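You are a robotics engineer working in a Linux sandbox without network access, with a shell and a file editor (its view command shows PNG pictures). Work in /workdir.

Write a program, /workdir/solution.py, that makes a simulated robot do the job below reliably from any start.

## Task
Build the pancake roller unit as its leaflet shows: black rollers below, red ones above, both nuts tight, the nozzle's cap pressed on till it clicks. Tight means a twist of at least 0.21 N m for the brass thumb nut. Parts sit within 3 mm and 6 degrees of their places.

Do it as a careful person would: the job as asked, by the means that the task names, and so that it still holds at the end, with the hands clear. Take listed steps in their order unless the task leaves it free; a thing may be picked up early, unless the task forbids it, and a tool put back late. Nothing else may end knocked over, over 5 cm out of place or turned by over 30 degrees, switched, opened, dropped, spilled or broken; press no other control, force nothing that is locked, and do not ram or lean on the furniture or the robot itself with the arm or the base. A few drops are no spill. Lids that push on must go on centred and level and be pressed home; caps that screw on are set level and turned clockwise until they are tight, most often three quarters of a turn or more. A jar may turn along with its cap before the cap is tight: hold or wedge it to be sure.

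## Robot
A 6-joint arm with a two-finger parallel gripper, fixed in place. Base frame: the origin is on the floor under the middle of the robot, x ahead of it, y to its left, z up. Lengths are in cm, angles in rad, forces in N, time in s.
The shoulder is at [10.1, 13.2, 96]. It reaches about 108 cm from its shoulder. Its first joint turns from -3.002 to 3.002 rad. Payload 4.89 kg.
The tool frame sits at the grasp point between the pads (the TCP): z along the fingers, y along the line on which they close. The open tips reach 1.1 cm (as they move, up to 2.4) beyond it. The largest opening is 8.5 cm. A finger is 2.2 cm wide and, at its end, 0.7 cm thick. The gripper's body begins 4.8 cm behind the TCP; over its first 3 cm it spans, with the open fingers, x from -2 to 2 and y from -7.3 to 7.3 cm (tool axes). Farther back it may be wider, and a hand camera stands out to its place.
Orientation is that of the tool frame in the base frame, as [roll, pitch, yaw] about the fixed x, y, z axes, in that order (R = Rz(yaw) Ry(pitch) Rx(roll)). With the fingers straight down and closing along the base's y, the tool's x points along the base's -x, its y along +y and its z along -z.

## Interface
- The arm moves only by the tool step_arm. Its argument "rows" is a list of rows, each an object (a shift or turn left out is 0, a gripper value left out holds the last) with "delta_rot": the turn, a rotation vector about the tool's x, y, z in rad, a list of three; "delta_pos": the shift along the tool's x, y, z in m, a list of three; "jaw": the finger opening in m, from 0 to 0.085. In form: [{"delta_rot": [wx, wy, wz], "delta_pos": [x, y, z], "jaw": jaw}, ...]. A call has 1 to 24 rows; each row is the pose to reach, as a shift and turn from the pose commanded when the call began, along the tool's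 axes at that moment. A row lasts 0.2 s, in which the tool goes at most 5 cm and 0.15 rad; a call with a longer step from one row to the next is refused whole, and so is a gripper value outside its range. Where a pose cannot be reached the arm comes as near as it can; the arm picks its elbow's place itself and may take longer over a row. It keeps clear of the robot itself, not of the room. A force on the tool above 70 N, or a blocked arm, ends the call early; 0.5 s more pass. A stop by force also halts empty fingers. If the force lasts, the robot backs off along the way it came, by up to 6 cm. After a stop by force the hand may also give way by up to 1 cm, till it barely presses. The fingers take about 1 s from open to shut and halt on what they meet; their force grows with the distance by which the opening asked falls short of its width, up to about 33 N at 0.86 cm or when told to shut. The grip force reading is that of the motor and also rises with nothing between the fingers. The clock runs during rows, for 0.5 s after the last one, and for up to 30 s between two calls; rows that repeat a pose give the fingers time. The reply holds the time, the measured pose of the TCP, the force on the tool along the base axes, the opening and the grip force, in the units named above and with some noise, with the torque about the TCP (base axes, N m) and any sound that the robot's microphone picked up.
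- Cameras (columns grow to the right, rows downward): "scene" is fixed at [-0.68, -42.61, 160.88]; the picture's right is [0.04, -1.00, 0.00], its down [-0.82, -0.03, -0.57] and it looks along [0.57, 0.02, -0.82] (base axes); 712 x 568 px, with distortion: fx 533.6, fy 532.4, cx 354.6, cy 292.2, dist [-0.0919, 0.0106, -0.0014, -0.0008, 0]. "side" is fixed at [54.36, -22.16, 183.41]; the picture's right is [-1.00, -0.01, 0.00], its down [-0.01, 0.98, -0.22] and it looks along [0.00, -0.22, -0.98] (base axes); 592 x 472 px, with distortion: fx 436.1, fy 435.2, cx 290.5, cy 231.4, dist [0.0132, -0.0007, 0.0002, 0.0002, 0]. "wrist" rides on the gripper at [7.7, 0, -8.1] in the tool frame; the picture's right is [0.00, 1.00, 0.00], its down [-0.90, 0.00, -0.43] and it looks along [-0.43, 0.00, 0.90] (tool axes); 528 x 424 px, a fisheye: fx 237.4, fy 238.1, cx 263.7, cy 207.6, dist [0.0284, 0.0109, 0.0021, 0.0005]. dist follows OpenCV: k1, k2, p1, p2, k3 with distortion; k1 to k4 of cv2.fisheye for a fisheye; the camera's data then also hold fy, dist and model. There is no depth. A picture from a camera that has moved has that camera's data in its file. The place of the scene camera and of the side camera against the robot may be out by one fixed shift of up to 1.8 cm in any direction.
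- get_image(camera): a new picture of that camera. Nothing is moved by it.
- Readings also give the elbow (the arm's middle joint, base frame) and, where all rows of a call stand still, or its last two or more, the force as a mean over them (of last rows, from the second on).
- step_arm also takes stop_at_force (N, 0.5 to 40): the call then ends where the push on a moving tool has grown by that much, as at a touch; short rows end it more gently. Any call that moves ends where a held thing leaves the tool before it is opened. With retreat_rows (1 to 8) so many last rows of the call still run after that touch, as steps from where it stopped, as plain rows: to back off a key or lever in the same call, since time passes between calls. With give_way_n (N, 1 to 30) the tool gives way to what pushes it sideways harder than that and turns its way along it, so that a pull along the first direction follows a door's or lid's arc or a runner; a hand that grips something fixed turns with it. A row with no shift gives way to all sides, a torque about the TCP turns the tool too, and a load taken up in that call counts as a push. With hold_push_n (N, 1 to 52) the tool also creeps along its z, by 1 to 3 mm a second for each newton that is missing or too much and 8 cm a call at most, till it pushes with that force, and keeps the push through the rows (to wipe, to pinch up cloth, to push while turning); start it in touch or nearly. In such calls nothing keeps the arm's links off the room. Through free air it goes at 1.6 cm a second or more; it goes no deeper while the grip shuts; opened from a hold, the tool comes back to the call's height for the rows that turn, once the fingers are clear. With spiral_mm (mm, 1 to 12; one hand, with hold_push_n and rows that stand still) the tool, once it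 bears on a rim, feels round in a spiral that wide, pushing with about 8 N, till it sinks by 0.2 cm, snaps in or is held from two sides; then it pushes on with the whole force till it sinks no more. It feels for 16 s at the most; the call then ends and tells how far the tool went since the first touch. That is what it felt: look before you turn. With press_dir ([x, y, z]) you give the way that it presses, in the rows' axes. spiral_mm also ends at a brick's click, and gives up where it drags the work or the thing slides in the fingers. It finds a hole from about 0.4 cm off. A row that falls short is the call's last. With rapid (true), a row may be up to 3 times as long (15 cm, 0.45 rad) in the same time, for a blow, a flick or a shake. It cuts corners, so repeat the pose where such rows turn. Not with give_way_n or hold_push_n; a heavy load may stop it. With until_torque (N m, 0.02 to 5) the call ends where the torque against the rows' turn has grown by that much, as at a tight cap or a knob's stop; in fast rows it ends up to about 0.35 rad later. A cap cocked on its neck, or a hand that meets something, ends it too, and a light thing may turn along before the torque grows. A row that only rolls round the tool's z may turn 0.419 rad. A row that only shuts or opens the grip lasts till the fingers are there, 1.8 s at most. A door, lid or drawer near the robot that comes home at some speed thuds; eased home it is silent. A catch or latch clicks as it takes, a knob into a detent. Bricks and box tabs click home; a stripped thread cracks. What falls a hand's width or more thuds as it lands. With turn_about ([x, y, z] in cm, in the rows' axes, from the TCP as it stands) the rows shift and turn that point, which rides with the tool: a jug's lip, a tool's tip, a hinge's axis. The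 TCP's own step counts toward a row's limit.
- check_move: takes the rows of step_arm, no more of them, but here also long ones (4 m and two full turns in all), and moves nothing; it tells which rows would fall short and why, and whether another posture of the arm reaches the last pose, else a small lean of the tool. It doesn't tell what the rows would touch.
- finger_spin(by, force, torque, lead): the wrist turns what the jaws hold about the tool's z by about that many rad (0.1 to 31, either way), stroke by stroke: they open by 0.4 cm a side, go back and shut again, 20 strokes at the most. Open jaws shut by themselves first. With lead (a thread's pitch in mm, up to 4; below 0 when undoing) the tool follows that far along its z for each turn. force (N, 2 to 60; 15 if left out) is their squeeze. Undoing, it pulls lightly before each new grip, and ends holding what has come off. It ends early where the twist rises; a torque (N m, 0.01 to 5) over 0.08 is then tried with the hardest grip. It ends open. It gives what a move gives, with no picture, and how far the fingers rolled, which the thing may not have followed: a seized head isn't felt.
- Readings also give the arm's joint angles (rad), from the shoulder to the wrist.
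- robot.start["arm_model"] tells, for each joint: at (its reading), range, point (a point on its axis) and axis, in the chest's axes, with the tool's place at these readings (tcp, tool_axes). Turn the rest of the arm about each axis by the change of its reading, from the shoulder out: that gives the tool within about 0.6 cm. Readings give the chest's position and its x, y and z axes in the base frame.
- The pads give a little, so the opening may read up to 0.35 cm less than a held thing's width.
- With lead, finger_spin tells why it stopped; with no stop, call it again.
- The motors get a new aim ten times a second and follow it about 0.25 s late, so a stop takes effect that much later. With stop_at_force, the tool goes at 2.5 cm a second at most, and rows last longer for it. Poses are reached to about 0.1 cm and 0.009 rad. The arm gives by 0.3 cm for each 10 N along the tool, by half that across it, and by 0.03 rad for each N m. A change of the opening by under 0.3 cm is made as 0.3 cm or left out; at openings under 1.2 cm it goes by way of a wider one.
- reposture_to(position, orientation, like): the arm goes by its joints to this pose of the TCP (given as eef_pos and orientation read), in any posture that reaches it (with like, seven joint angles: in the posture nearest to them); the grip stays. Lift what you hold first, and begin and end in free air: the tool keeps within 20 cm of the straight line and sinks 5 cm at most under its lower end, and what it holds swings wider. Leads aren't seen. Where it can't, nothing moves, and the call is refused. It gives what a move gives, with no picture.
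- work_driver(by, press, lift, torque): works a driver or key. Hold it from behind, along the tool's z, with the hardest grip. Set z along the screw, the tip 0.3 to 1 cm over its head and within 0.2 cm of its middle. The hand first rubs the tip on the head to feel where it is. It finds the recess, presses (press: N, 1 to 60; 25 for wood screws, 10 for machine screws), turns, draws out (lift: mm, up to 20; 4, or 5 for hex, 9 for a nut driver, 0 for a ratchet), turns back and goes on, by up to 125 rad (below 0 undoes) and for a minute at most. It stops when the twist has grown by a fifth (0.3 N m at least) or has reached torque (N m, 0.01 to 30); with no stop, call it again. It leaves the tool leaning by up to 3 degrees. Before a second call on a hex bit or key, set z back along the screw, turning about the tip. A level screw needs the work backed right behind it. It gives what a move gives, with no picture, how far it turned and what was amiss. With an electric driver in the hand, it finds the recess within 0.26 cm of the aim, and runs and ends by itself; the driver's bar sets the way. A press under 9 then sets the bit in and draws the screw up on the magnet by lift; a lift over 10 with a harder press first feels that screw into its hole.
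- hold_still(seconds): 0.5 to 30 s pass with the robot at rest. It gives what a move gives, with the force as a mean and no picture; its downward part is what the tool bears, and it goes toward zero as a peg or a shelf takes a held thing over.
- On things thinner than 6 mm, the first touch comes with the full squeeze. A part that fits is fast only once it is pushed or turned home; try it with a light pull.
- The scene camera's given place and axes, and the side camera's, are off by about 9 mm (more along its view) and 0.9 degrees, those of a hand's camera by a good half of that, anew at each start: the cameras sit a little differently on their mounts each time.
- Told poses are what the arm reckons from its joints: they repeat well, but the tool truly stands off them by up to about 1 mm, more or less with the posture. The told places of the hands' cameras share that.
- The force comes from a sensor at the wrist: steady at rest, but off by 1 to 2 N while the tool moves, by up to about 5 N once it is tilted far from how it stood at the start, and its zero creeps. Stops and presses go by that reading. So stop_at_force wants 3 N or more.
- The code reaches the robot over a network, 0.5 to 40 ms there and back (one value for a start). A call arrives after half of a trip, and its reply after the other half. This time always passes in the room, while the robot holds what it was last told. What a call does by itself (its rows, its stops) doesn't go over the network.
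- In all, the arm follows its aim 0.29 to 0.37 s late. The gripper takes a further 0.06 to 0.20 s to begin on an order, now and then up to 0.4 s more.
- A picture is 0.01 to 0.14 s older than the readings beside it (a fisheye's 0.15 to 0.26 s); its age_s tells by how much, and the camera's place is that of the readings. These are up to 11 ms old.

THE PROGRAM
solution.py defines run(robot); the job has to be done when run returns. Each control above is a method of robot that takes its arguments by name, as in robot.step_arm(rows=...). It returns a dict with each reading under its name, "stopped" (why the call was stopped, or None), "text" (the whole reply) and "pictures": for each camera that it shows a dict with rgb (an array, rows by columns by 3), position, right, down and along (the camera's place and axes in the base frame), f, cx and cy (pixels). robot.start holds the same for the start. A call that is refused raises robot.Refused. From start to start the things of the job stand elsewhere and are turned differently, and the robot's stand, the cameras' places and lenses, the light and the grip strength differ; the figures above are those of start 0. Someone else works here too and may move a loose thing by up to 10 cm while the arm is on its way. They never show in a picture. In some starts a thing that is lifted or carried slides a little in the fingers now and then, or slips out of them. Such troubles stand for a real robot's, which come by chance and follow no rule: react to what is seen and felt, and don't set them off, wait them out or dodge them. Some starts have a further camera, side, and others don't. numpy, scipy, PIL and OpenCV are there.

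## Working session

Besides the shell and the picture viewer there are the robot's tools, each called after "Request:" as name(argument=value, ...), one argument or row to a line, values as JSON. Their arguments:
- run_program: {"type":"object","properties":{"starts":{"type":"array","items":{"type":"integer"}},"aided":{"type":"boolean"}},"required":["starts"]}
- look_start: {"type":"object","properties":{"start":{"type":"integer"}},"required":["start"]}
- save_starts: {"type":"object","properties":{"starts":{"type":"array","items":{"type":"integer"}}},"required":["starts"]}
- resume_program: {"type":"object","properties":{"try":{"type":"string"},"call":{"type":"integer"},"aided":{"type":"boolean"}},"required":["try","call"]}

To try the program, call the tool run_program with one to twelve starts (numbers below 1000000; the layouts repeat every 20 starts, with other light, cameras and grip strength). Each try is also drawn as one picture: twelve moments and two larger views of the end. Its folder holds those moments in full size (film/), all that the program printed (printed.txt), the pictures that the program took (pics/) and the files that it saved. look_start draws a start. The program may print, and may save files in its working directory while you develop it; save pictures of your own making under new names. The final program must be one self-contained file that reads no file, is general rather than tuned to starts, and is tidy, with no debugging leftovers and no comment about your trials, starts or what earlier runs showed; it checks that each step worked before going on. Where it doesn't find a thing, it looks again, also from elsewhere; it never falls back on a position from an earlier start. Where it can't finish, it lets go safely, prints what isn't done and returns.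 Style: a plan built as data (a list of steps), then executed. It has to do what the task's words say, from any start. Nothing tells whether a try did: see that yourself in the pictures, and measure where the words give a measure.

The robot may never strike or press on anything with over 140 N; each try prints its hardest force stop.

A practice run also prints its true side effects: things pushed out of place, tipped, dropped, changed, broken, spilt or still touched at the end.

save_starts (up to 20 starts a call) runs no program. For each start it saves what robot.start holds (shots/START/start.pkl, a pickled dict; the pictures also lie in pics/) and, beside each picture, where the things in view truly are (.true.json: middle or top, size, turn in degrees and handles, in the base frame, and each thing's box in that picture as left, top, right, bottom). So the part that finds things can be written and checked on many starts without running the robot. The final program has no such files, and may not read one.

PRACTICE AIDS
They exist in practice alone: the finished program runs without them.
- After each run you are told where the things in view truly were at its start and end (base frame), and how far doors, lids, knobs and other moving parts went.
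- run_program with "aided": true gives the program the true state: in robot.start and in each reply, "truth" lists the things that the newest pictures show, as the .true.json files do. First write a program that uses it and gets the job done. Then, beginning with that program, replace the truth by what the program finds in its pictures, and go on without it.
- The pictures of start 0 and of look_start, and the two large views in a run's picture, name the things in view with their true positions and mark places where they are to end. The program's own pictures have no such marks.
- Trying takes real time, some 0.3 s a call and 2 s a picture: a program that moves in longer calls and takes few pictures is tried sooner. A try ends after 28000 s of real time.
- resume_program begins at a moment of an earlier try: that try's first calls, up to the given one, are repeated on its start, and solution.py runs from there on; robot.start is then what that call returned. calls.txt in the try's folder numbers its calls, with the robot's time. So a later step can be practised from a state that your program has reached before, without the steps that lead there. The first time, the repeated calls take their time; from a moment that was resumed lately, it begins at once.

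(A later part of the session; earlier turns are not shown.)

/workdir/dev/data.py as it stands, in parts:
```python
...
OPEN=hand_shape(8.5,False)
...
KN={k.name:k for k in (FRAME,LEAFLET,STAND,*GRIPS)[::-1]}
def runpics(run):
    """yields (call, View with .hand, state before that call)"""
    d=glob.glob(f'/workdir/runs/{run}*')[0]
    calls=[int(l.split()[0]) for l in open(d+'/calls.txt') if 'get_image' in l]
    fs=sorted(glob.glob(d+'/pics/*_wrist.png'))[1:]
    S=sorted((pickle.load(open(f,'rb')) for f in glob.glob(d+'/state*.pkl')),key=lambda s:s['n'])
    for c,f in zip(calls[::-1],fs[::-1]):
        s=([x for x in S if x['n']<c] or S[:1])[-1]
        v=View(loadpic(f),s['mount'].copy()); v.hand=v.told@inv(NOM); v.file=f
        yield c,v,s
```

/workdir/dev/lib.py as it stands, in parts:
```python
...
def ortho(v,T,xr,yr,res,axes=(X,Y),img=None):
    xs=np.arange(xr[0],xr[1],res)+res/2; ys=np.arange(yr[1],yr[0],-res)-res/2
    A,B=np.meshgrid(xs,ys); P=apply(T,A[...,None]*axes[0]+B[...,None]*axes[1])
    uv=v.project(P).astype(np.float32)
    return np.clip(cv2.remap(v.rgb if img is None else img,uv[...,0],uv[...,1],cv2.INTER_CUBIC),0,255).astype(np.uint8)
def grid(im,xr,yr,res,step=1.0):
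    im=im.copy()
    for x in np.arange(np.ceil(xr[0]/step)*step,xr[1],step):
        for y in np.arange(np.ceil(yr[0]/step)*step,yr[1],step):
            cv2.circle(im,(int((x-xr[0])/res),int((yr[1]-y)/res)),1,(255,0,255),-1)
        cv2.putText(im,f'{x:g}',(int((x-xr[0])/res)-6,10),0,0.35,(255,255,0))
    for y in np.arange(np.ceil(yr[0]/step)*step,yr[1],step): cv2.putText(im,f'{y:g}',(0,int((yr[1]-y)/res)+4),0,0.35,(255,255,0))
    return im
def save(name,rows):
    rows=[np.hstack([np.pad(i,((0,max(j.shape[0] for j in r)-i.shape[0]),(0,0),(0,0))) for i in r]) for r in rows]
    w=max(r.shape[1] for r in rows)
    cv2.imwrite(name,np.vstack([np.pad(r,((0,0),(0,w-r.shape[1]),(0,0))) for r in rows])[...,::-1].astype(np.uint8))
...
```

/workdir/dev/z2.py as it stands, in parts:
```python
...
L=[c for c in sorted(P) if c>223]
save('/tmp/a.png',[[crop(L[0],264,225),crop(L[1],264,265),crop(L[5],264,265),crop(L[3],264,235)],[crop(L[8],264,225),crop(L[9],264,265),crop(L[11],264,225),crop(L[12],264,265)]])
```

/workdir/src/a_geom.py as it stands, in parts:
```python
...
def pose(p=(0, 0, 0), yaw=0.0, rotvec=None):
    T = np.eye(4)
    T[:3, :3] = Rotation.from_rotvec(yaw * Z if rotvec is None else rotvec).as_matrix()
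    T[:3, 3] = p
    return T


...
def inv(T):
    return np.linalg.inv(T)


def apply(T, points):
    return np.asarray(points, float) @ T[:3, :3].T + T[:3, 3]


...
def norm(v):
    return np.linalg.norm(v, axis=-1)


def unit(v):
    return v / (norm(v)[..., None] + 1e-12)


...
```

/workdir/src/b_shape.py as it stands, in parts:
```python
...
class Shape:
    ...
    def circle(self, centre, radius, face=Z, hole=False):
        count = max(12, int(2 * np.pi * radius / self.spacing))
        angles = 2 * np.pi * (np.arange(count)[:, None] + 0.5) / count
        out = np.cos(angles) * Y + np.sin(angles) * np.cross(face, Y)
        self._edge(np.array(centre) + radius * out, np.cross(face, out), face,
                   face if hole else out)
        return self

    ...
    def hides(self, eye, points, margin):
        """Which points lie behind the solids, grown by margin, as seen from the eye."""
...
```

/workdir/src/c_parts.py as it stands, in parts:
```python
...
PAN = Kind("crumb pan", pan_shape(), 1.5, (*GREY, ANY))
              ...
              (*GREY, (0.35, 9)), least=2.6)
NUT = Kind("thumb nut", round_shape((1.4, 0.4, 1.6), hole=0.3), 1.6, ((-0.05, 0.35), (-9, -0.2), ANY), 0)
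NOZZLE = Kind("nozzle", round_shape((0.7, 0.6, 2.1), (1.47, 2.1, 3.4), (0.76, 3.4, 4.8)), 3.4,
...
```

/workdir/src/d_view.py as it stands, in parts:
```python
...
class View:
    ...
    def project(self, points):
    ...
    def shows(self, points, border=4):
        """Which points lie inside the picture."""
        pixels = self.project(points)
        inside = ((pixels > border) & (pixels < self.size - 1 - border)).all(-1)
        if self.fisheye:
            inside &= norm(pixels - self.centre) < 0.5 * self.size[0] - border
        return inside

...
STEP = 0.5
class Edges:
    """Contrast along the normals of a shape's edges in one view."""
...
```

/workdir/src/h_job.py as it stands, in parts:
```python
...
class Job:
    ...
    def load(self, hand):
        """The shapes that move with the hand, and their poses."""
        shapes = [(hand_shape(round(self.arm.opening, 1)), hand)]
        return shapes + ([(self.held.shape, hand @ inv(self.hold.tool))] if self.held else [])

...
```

```bash
cd /workdir && cat > dev/lg.sh <<'E'
#!/bin/bash
# lg.sh RUNPREFIX step [laststep] : compact log of steps
f=$(ls -d /workdir/runs/$1* | head -1)/log.txt
awk -v a=$2 -v b=${3:-$2} '/^STEP/{s=$2;on=(s>=a&&s<=b)} a<0&&!/^STEP/&&!seen{print} /^STEP/{seen=1} on' $f | grep -v "^##   feel_in\|sight_held - .*xx" | sed -e 's/ *fit //; s/ n=1//; s/  */ /g; s/\[ /[/g; s/ \]/]/g; s/-0\. /0 /g; s/ 0\. / 0 /g; s/\[0\. /[0 /g; s/-\?0\.\]/0]/g; s/; the commanded pose[^N]*//; s/stopped in row//; s/sight_held/held/; s/track_frame -/frame/; s/stop=False//' | cut -c1-${W:-170}
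E
chmod +x dev/lg.sh; dev/lg.sh 017_start9 9 | head -12; echo; dev/lg.sh 017_start19 0 | head -22;  grep -h -B3 "slipped" runs/017_start1[59]/log.txt | grep -v "fit" | cut -c1-250; echo; dev/lg.sh 017_start15 15
```

```text
STEP 9 wiper #171 t=368 cpu=78
 plan_hold t=368 #171 wiper [43.66 -53.3] pitch=0.00 off=0.0 open=2.6 on=True
take wiper sup=0.89 d=[0.05 -0.01 0] r=[0 0 0]
 lower t=379 #176 left=-0.05 F=[0.5, 0.3, 0.4] 
 set_jaw t=381 #177 open=1.2 g=19.1
 ! 178 step_arm  5: the held thing left the toolNone [43.66, -53.19, 88.6] 0.39 
## wiper: it slipped out of the fingers
 find wiper []
 find wiper []
 find wiper []
 find wiper []
## wiper: it was not found

STEP 0 crumb pan #42 t=87 cpu=72
 plan_hold t=87 #42 crumb pan [81.48 -14.19] pitch=0.00 off=1.3 open=2.5 on=True
take crumb pan sup=0.60 d=[-0.11 -0.1 0] r=[0 0 -0.3]
 lower t=127 #47 left=0.04 F=[0.5, -0.6, -0.5] 
 set_jaw t=129 #48 open=0.59 g=25.7
 ! 49 step_arm  5: the held thing left the toolNone [80.64, -13.32, 86.24] 0.0 
## crumb pan: it slipped out of the fingers
 find crumb pan [(0, 2.57, [81.6, -14.2])]
 plan_hold t=144 #58 crumb pan [81.57 -14.21] pitch=0.00 off=1.3 open=2.5 on=True
take crumb pan sup=0.56 d=[-0.07 -0.06 0] r=[0 0 -0.1]
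 lower t=153 #62 left=-0.06 F=[0.0, -0.5, -0.3] 
 set_jaw t=155 #63 open=0.59 g=25.0
held crumb pan sup=0.61 d=[-0.02 0.02 0.01] r=[0 0.4 -0.3]
held - sup=0.65 d=[-0.01 0 0.17] r=[0 -1.2 0.1]
frame sup=0.85 d=[-0.01 0.01 0] r=[0 0 0]
 lower t=172 #70 left=0.13 F=[0.1, -0.9, -1.0] 
 set_jaw t=174 #71 open=1.28 g=0.0
frame sup=0.75 d=[0.02 -0.05 -0.01] r=[0 0 0]
inspect crumb pan sup=0.61 d=[-0.08 0.04 0] r=[0.1 0.2 0.3]
  lower t=685 #318 left=-0.22 F=[-0.3, 0.3, 0.7] stop=False
  set_jaw t=687 #319 open=1.78 g=27.5
   ! 320 step_arm stopped in row 4: the held thing left the tool; the commanded pose is now the measured one None [47.98, -71.61, 86.05] 0.91 
## keeper bar: it slipped out of the fingers
--
  lower t=127 #47 left=0.04 F=[0.5, -0.6, -0.5] stop=False
  set_jaw t=129 #48 open=0.59 g=25.7
   ! 49 step_arm stopped in row 5: the held thing left the tool; the commanded pose is now the measured one None [80.64, -13.32, 86.24] 0.0 
## crumb pan: it slipped out of the fingers
--
  lower t=240 #107 left=0.07 F=[0.1, -0.3, -0.2] stop=False
  set_jaw t=242 #108 open=1.67 g=19.7
   ! 109 step_arm stopped in row 4: the held thing left the tool; the commanded pose is now the measured one None [59.98, -33.29, 85.72] 0.84 
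## spacer: it slipped out of the fingers

STEP 15 nozzle #412 t=1171 cpu=111
 plan_hold t=1171 #412 nozzle [55.14 -21.8] pitch=0.00 off=0.0 open=3.9 on=True
take nozzle sup=0.00 d=[-0.07 0.08 0] r=[0 0 0]
## nozzle: it was not where it had been seen
 find nozzle []
 ! 424 step_arm None None [8.34, -43.94, 98.96] 8.47 
## Stopped: the arm was stopped: out of reach. Not done: nozzle, cap
```

```bash
cd /workdir && dev/lg.sh 017_start15 0 | grep -v "set_jaw" | head -60
```

```text
STEP 0 crumb pan #41 t=87 cpu=70
 plan_hold t=87 #41 crumb pan [74.48 -10.51] pitch=-0.00 off=1.3 open=2.5 on=True
take crumb pan sup=0.61 d=[0.06 -0.09 0] r=[0 0 1.1]
 lower t=128 #47 left=-0.08 F=[-0.3, -0.3, -0.4] 
held crumb pan sup=0.20 d=[-0.02 0 0.01] r=[-0.1 0.3 0]
held - sup=0.24 d=[-0.22 -0.01 -0.28] r=[0 2.3 -0.1]
frame sup=0.44 d=[0.01 0.04 0] r=[0 0 -0.2]
 lower t=139 #53 left=12.26 F=[-0.5, 0.0, -1.6] stop=True
 ! 54 step_arm  2: it sank and bears again, or is held from two sidesNone [60.58, -44.48, 88.86] 0.32 
held crumb pan sup=0.17 d=[0.01 0 0] r=[0 0.1 0]
held - sup=0.19 d=[-0.08 0.02 -0.33] r=[0.1 -3.9 0.1]
frame sup=0.46 d=[-0.05 -0.03 0] r=[0 0 0]
 lower t=148 #58 left=11.63 F=[-0.5, -0.1, -0.9] stop=True
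 ! 59 step_arm  2: it sank and bears again, or is held from two sidesNone [60.04, -44.7, 85.91] 0.28 
held crumb pan sup=0.17 d=[0 0.01 0] r=[0 -0.1 0]
held - sup=0.26 d=[0.14 0.01 -0.27] r=[0 -5.3 0]
frame sup=0.43 d=[0.05 0.01 0] r=[0 0 -0.1]
 lower t=169 #63 left=11.70 F=[0.2, 0.4, -1.8] stop=True
 ! 64 step_arm  2: it sank and bears again, or is held from two sidesNone [60.12, -44.67, 85.95] 0.32 
held crumb pan sup=0.18 d=[-0.01 0.01 0.01] r=[0 0.3 0]
held - sup=0.21 d=[-0.14 0.01 0.17] r=[0 0.3 0.1]
frame sup=0.45 d=[-0.05 -0.04 0] r=[0 0 0.2]
 lower t=183 #68 left=11.58 F=[0.4, 0.3, -1.8] stop=True
 ! 69 step_arm  2: it sank and bears again, or is held from two sidesNone [60.09, -44.69, 85.81] 0.28 
## crumb pan: it does not go in
held crumb pan sup=0.06 d=[0 0 0] r=[0 0.2 0]
held - sup=0.06 d=[-0.24 -0.01 -0.07] r=[0 3.3 0]
 lower t=202 #74 left=1.44 F=[0.7, 0.6, 1.1] stop=True
## set_down t=206 #76 [69.37 -15.19 74.01]
 plan_hold t=206 #76 crumb pan [69.37 -15.19] pitch=0.00 off=1.3 open=2.5 on=True
take crumb pan sup=0.12 d=[-1.48 0.17 0] r=[0 0 -2.8]
## crumb pan: it was not where it had been seen
 find crumb pan [(0, 2.25, [60.5, -18.4])]
 plan_hold t=225 #88 crumb pan [60.53 -18.44] pitch=-0.00 off=1.3 open=2.5 on=True
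take crumb pan sup=0.56 d=[-0.01 -0.1 0] r=[0 0 0]
 lower t=234 #92 left=-0.14 F=[0.1, -0.2, 0.2] 
held crumb pan sup=0.57 d=[0.06 -0.02 0.04] r=[-0.1 1.6 0.2]
held - sup=0.60 d=[0.18 0 0.17] r=[0.1 0.4 0.2]
frame sup=0.82 d=[0.04 0.02 0] r=[0 0 0.1]
 lower t=244 #97 left=12.52 F=[-0.2, 0.5, -1.7] stop=True
 ! 98 step_arm  2: it sank and bears again, or is held from two sidesNone [60.18, -44.14, 85.01] 0.59 
held crumb pan sup=0.51 d=[0.05 -0.01 0.02] r=[-0.1 0.9 -0.1]
held - sup=0.59 d=[-0.09 -0.01 0.23] r=[-0.1 4.9 -0.1]
frame sup=0.84 d=[0.02 0.02 0] r=[0 0 -0.3]
 lower t=254 #102 left=11.77 F=[-0.3, 0.2, -1.9] stop=True
 ! 103 step_arm  2: it sank and bears again, or is held from two sidesNone [60.44, -44.16, 84.71] 0.59 
held crumb pan sup=0.49 d=[0.01 -0.01 0.02] r=[-0.1 1.1 0.1]
held - sup=0.65 d=[-0.18 0.01 0] r=[0.1 4.7 0.1]
frame sup=0.83 d=[0 -0.08 0] r=[0 0 0]
 lower t=266 #107 left=11.61 F=[-0.8, 0.7, -0.5] stop=True
 ! 108 step_arm  2: it sank and bears again, or is held from two sidesNone [60.61, -44.53, 88.12] 0.59 
held crumb pan sup=0.51 d=[0.02 0 0] r=[0 -0.2 0]
held - sup=0.72 d=[-0.44 0 0.08] r=[0.1 5.2 0]
frame sup=0.82 d=[0.02 0 0] r=[0 0 0]
 lower t=275 #112 left=11.36 F=[-0.4, 0.3, -0.8] stop=True
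 ! 113 step_arm None None [60.33, -44.45, 81.12] 0.59 
## crumb pan: it does not go in
held crumb pan sup=0.32 d=[-0.05 0 -0.01] r=[0 -0.2 0]
held - sup=0.59 d=[-0.59 0 0.02] r=[0 8.8 -0.1]
 lower t=300 #118 left=0.59 F=[-0.2, 0.5, -2.1] stop=True
```

```bash
cd /workdir/dev && cat > sc.py <<'E'
from data import *
import sys
# sc.py RUN zoom call... : wrist pics by call number (nearest get_image at or after), fits overlaid
run=sys.argv[1]; k=float(sys.argv[2]); d=glob.glob(f'/workdir/runs/{run}*')[0]
P={c:v for c,v,s in runpics(run)}
F=fits(run); ims=[]
for a in sys.argv[3:]:
    c=min(x for x in P if x>=int(a)); v=P[c]
    im=cv2.resize(np.clip(255*(v.rgb/255)**.85,0,255),None,fx=k,fy=k,interpolation=cv2.INTER_CUBIC).clip(0,255).astype(np.uint8)
    f=[f for f in F if f['call']==c and f['kind']]
    if f and not os.environ.get('RAW'):
        e=Edges(v,KN[f[0]['kind']].shape,f[0]['T'],2)
        for p in (v.project(e.points) if e.count else []): cv2.circle(im,tuple((((p+.5)*k-.5)*16).astype(int)),12,(255,0,255),-1,cv2.LINE_AA,4)
    if k>1.6: im=im[int(110*k):int(350*k),int(140*k):int(390*k)].copy()
    cv2.putText(im,str(c),(4,16),0,.6,(255,255,0),2); ims.append(im)
save('/tmp/a.png',[ims[i:i+3] for i in range(0,len(ims),3)])
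E
cat >> data.py <<'E'
def fits(run):
    f=open(glob.glob(f'/workdir/runs/{run}*')[0]+'/fits.pkl','rb'); out=[]
    while True:
        try: out.append(pickle.load(f))
        except EOFError: return out
E
python3 sc.py 017_start15 1.1 43 50 89 94 99 109; grep "set_jaw" ../runs/017_start15/log.txt | head -5
```

```text
  set_jaw t=130 #48 open=0.28 g=27.8
  set_jaw t=204 #75 open=1.29 g=0.0
  set_jaw t=206 #76 open=2.48 g=0.0
  set_jaw t=237 #93 open=0.59 g=32.5
  set_jaw t=302 #119 open=1.29 g=0.0
```

View /tmp/a.png

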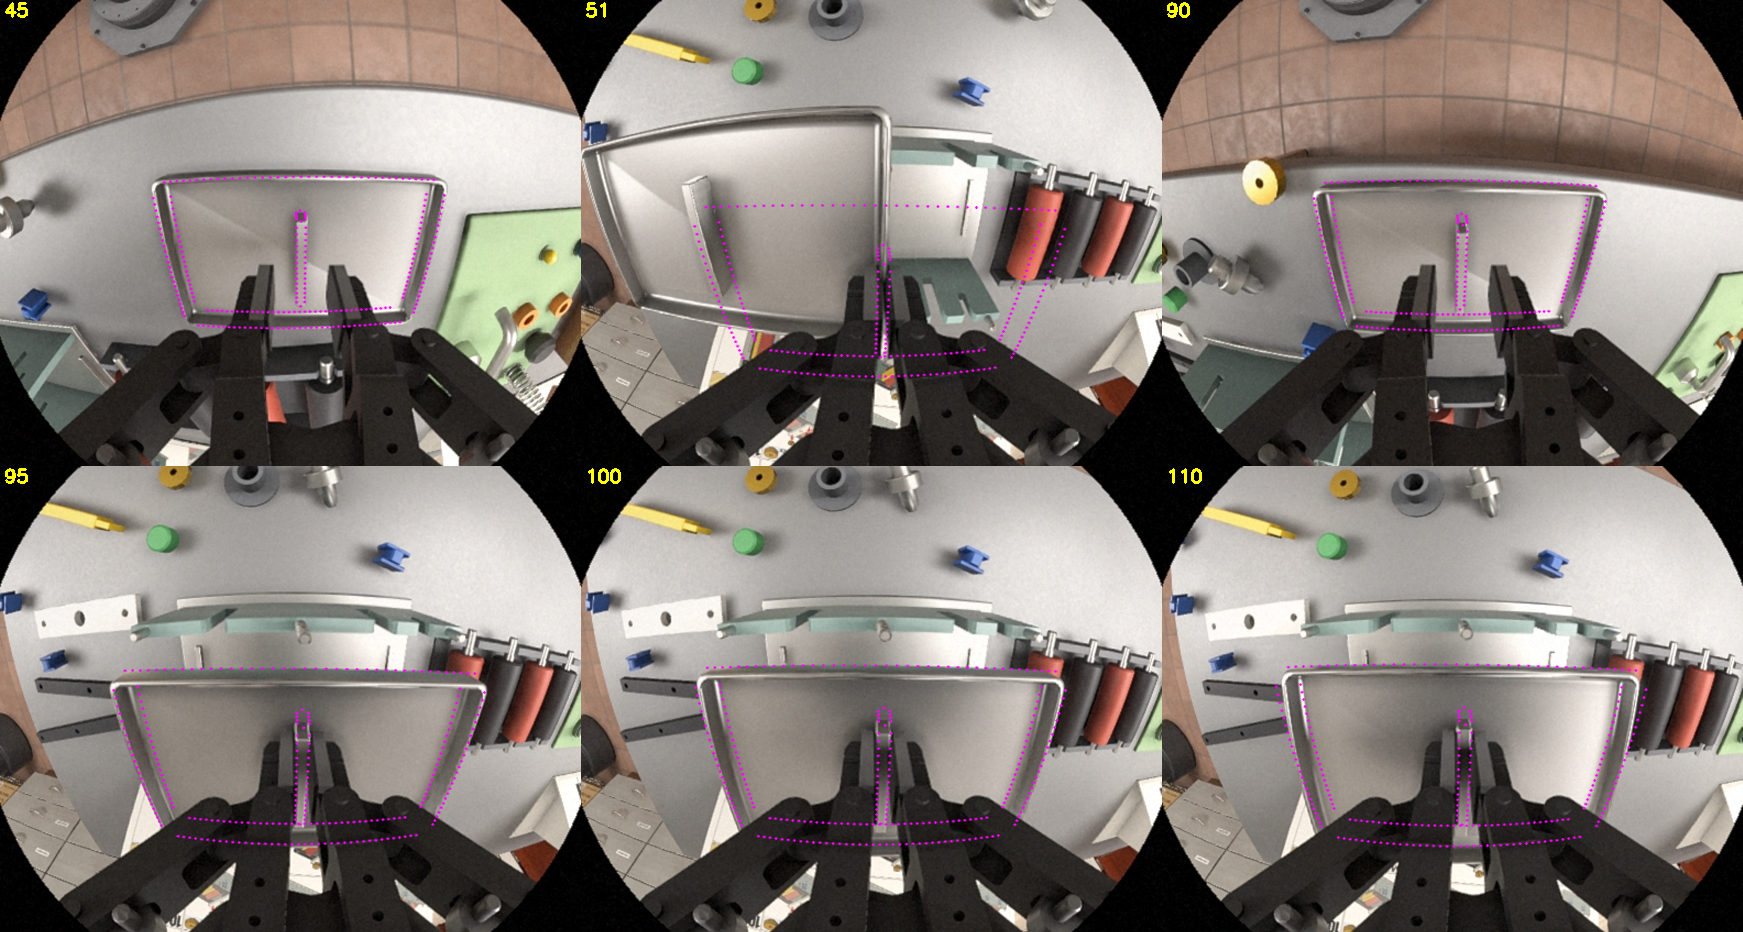

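```bash
cd /workdir/dev && cat > z3.py <<'E'
from data import *
def get(run,c):
    v=[v for cc,v,s in runpics(run) if cc==c][0]; f=[f for f in fits(run) if f['call']==c and f['kind']][0]; return v,f
rows=[]
for run,c in (('017_start15',90),('017_start15',95)):
    v,f=get(run,c); x0,x1,y0,y1=(120,410,150,320) if c==90 else (85,445,170,350); k=5 if c==90 else 4
    im=cv2.resize(v.rgb[y0:y1,x0:x1],None,fx=k,fy=k,interpolation=cv2.INTER_CUBIC).clip(0,255).astype(np.uint8)
    e=Edges(v,PAN.shape,f['T'],2)
    for p in v.project(e.points)[::2]: cv2.circle(im,tuple((((p-[x0,y0]+.5)*k-.5)*16).astype(int)),20,(255,0,255),-1,cv2.LINE_AA,4)
    rows.append([im])
save('/tmp/a.png',rows)
E
python3 z3.py
```

```text
(no output)
```

View /tmp/a.png

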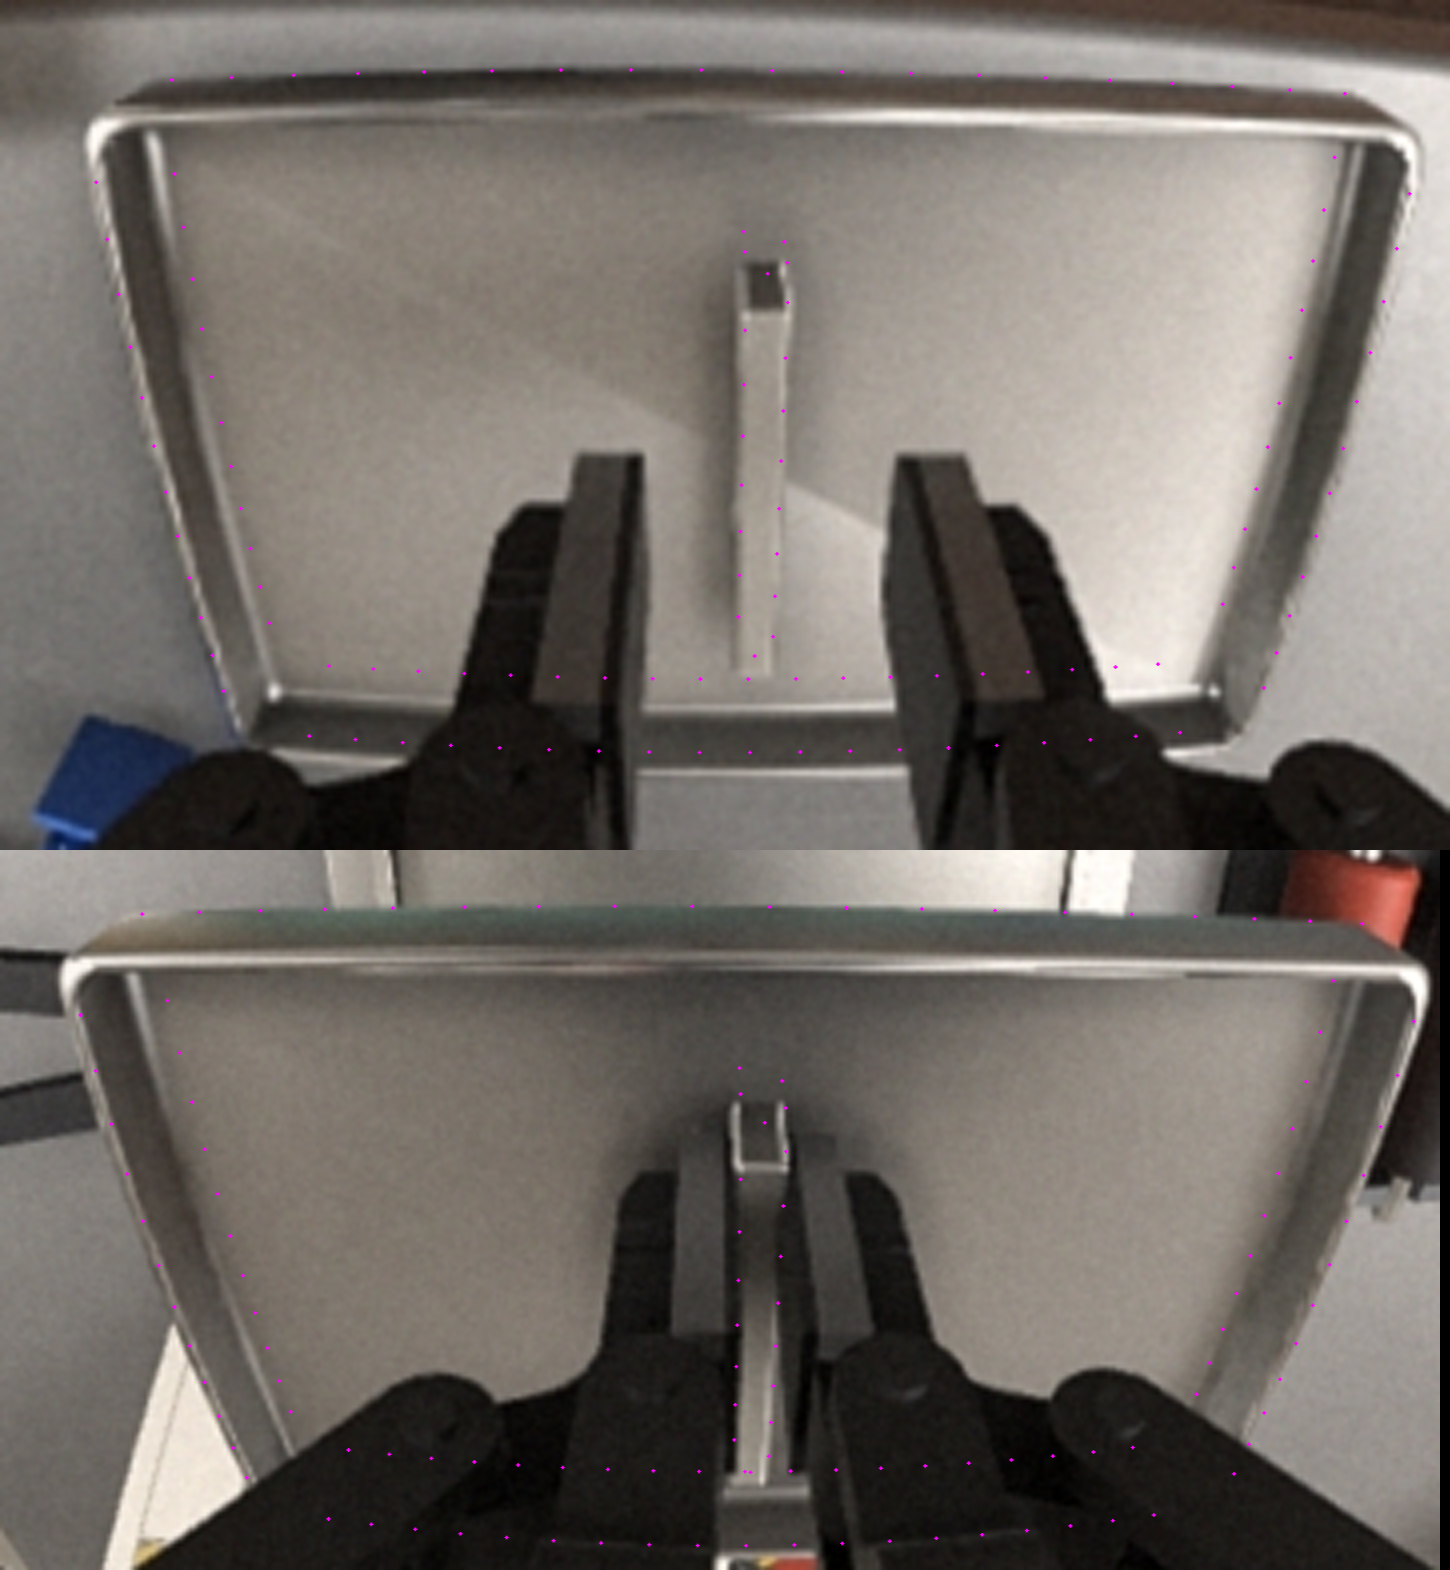

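```bash
cd /workdir/dev && cat > z4.py <<'E'
from data import *
import sys
# best side-on close views of a kind while it is loose
def best(kind,n,runs,half,zc,score):
    out=[]
    for run in runs:
        for c,v,s in runpics(run):
            for e in s['loose']:
                if e[0]==kind:
                    p=e[1][:3,3]+zc*Z; d=v.eye-p
                    if v.shows(p[None],40)[0] and not OPEN.hides(apply(inv(v.hand),v.eye),apply(inv(v.hand),p[None]),1.5)[0]: out.append((score(d),run,c,v,p))
    ims=[]
    for sc,run,c,v,p in sorted(out,key=lambda o:o[0])[:n]:
        d=unit(v.eye-p); r=unit(np.cross(Z,d)); u=np.cross(d,r)
        im=ortho(v,pose(p),(-half,half),(-half,half),half/150,(r,u)); im=grid(im,(-half,half),(-half,half),half/150)
        cv2.putText(im,f'{np.degrees(np.arcsin(d[2])):.0f}deg {norm(v.eye-p):.0f}cm',(60,290),0,.5,(255,255,0)); ims.append(im)
    return ims
R=['017_start2','017_start3','017_start6','017_start19']
sc=lambda d:norm(d)+30*unit(d)[2]
save('/tmp/a.png',[best('nozzle',6,R,3,2.4,sc),best('thumb nut',3,R,2,.8,sc)+best('cap',3,R,2,.9,sc)])
E
python3 z4.py
```

```text
(no output)
```

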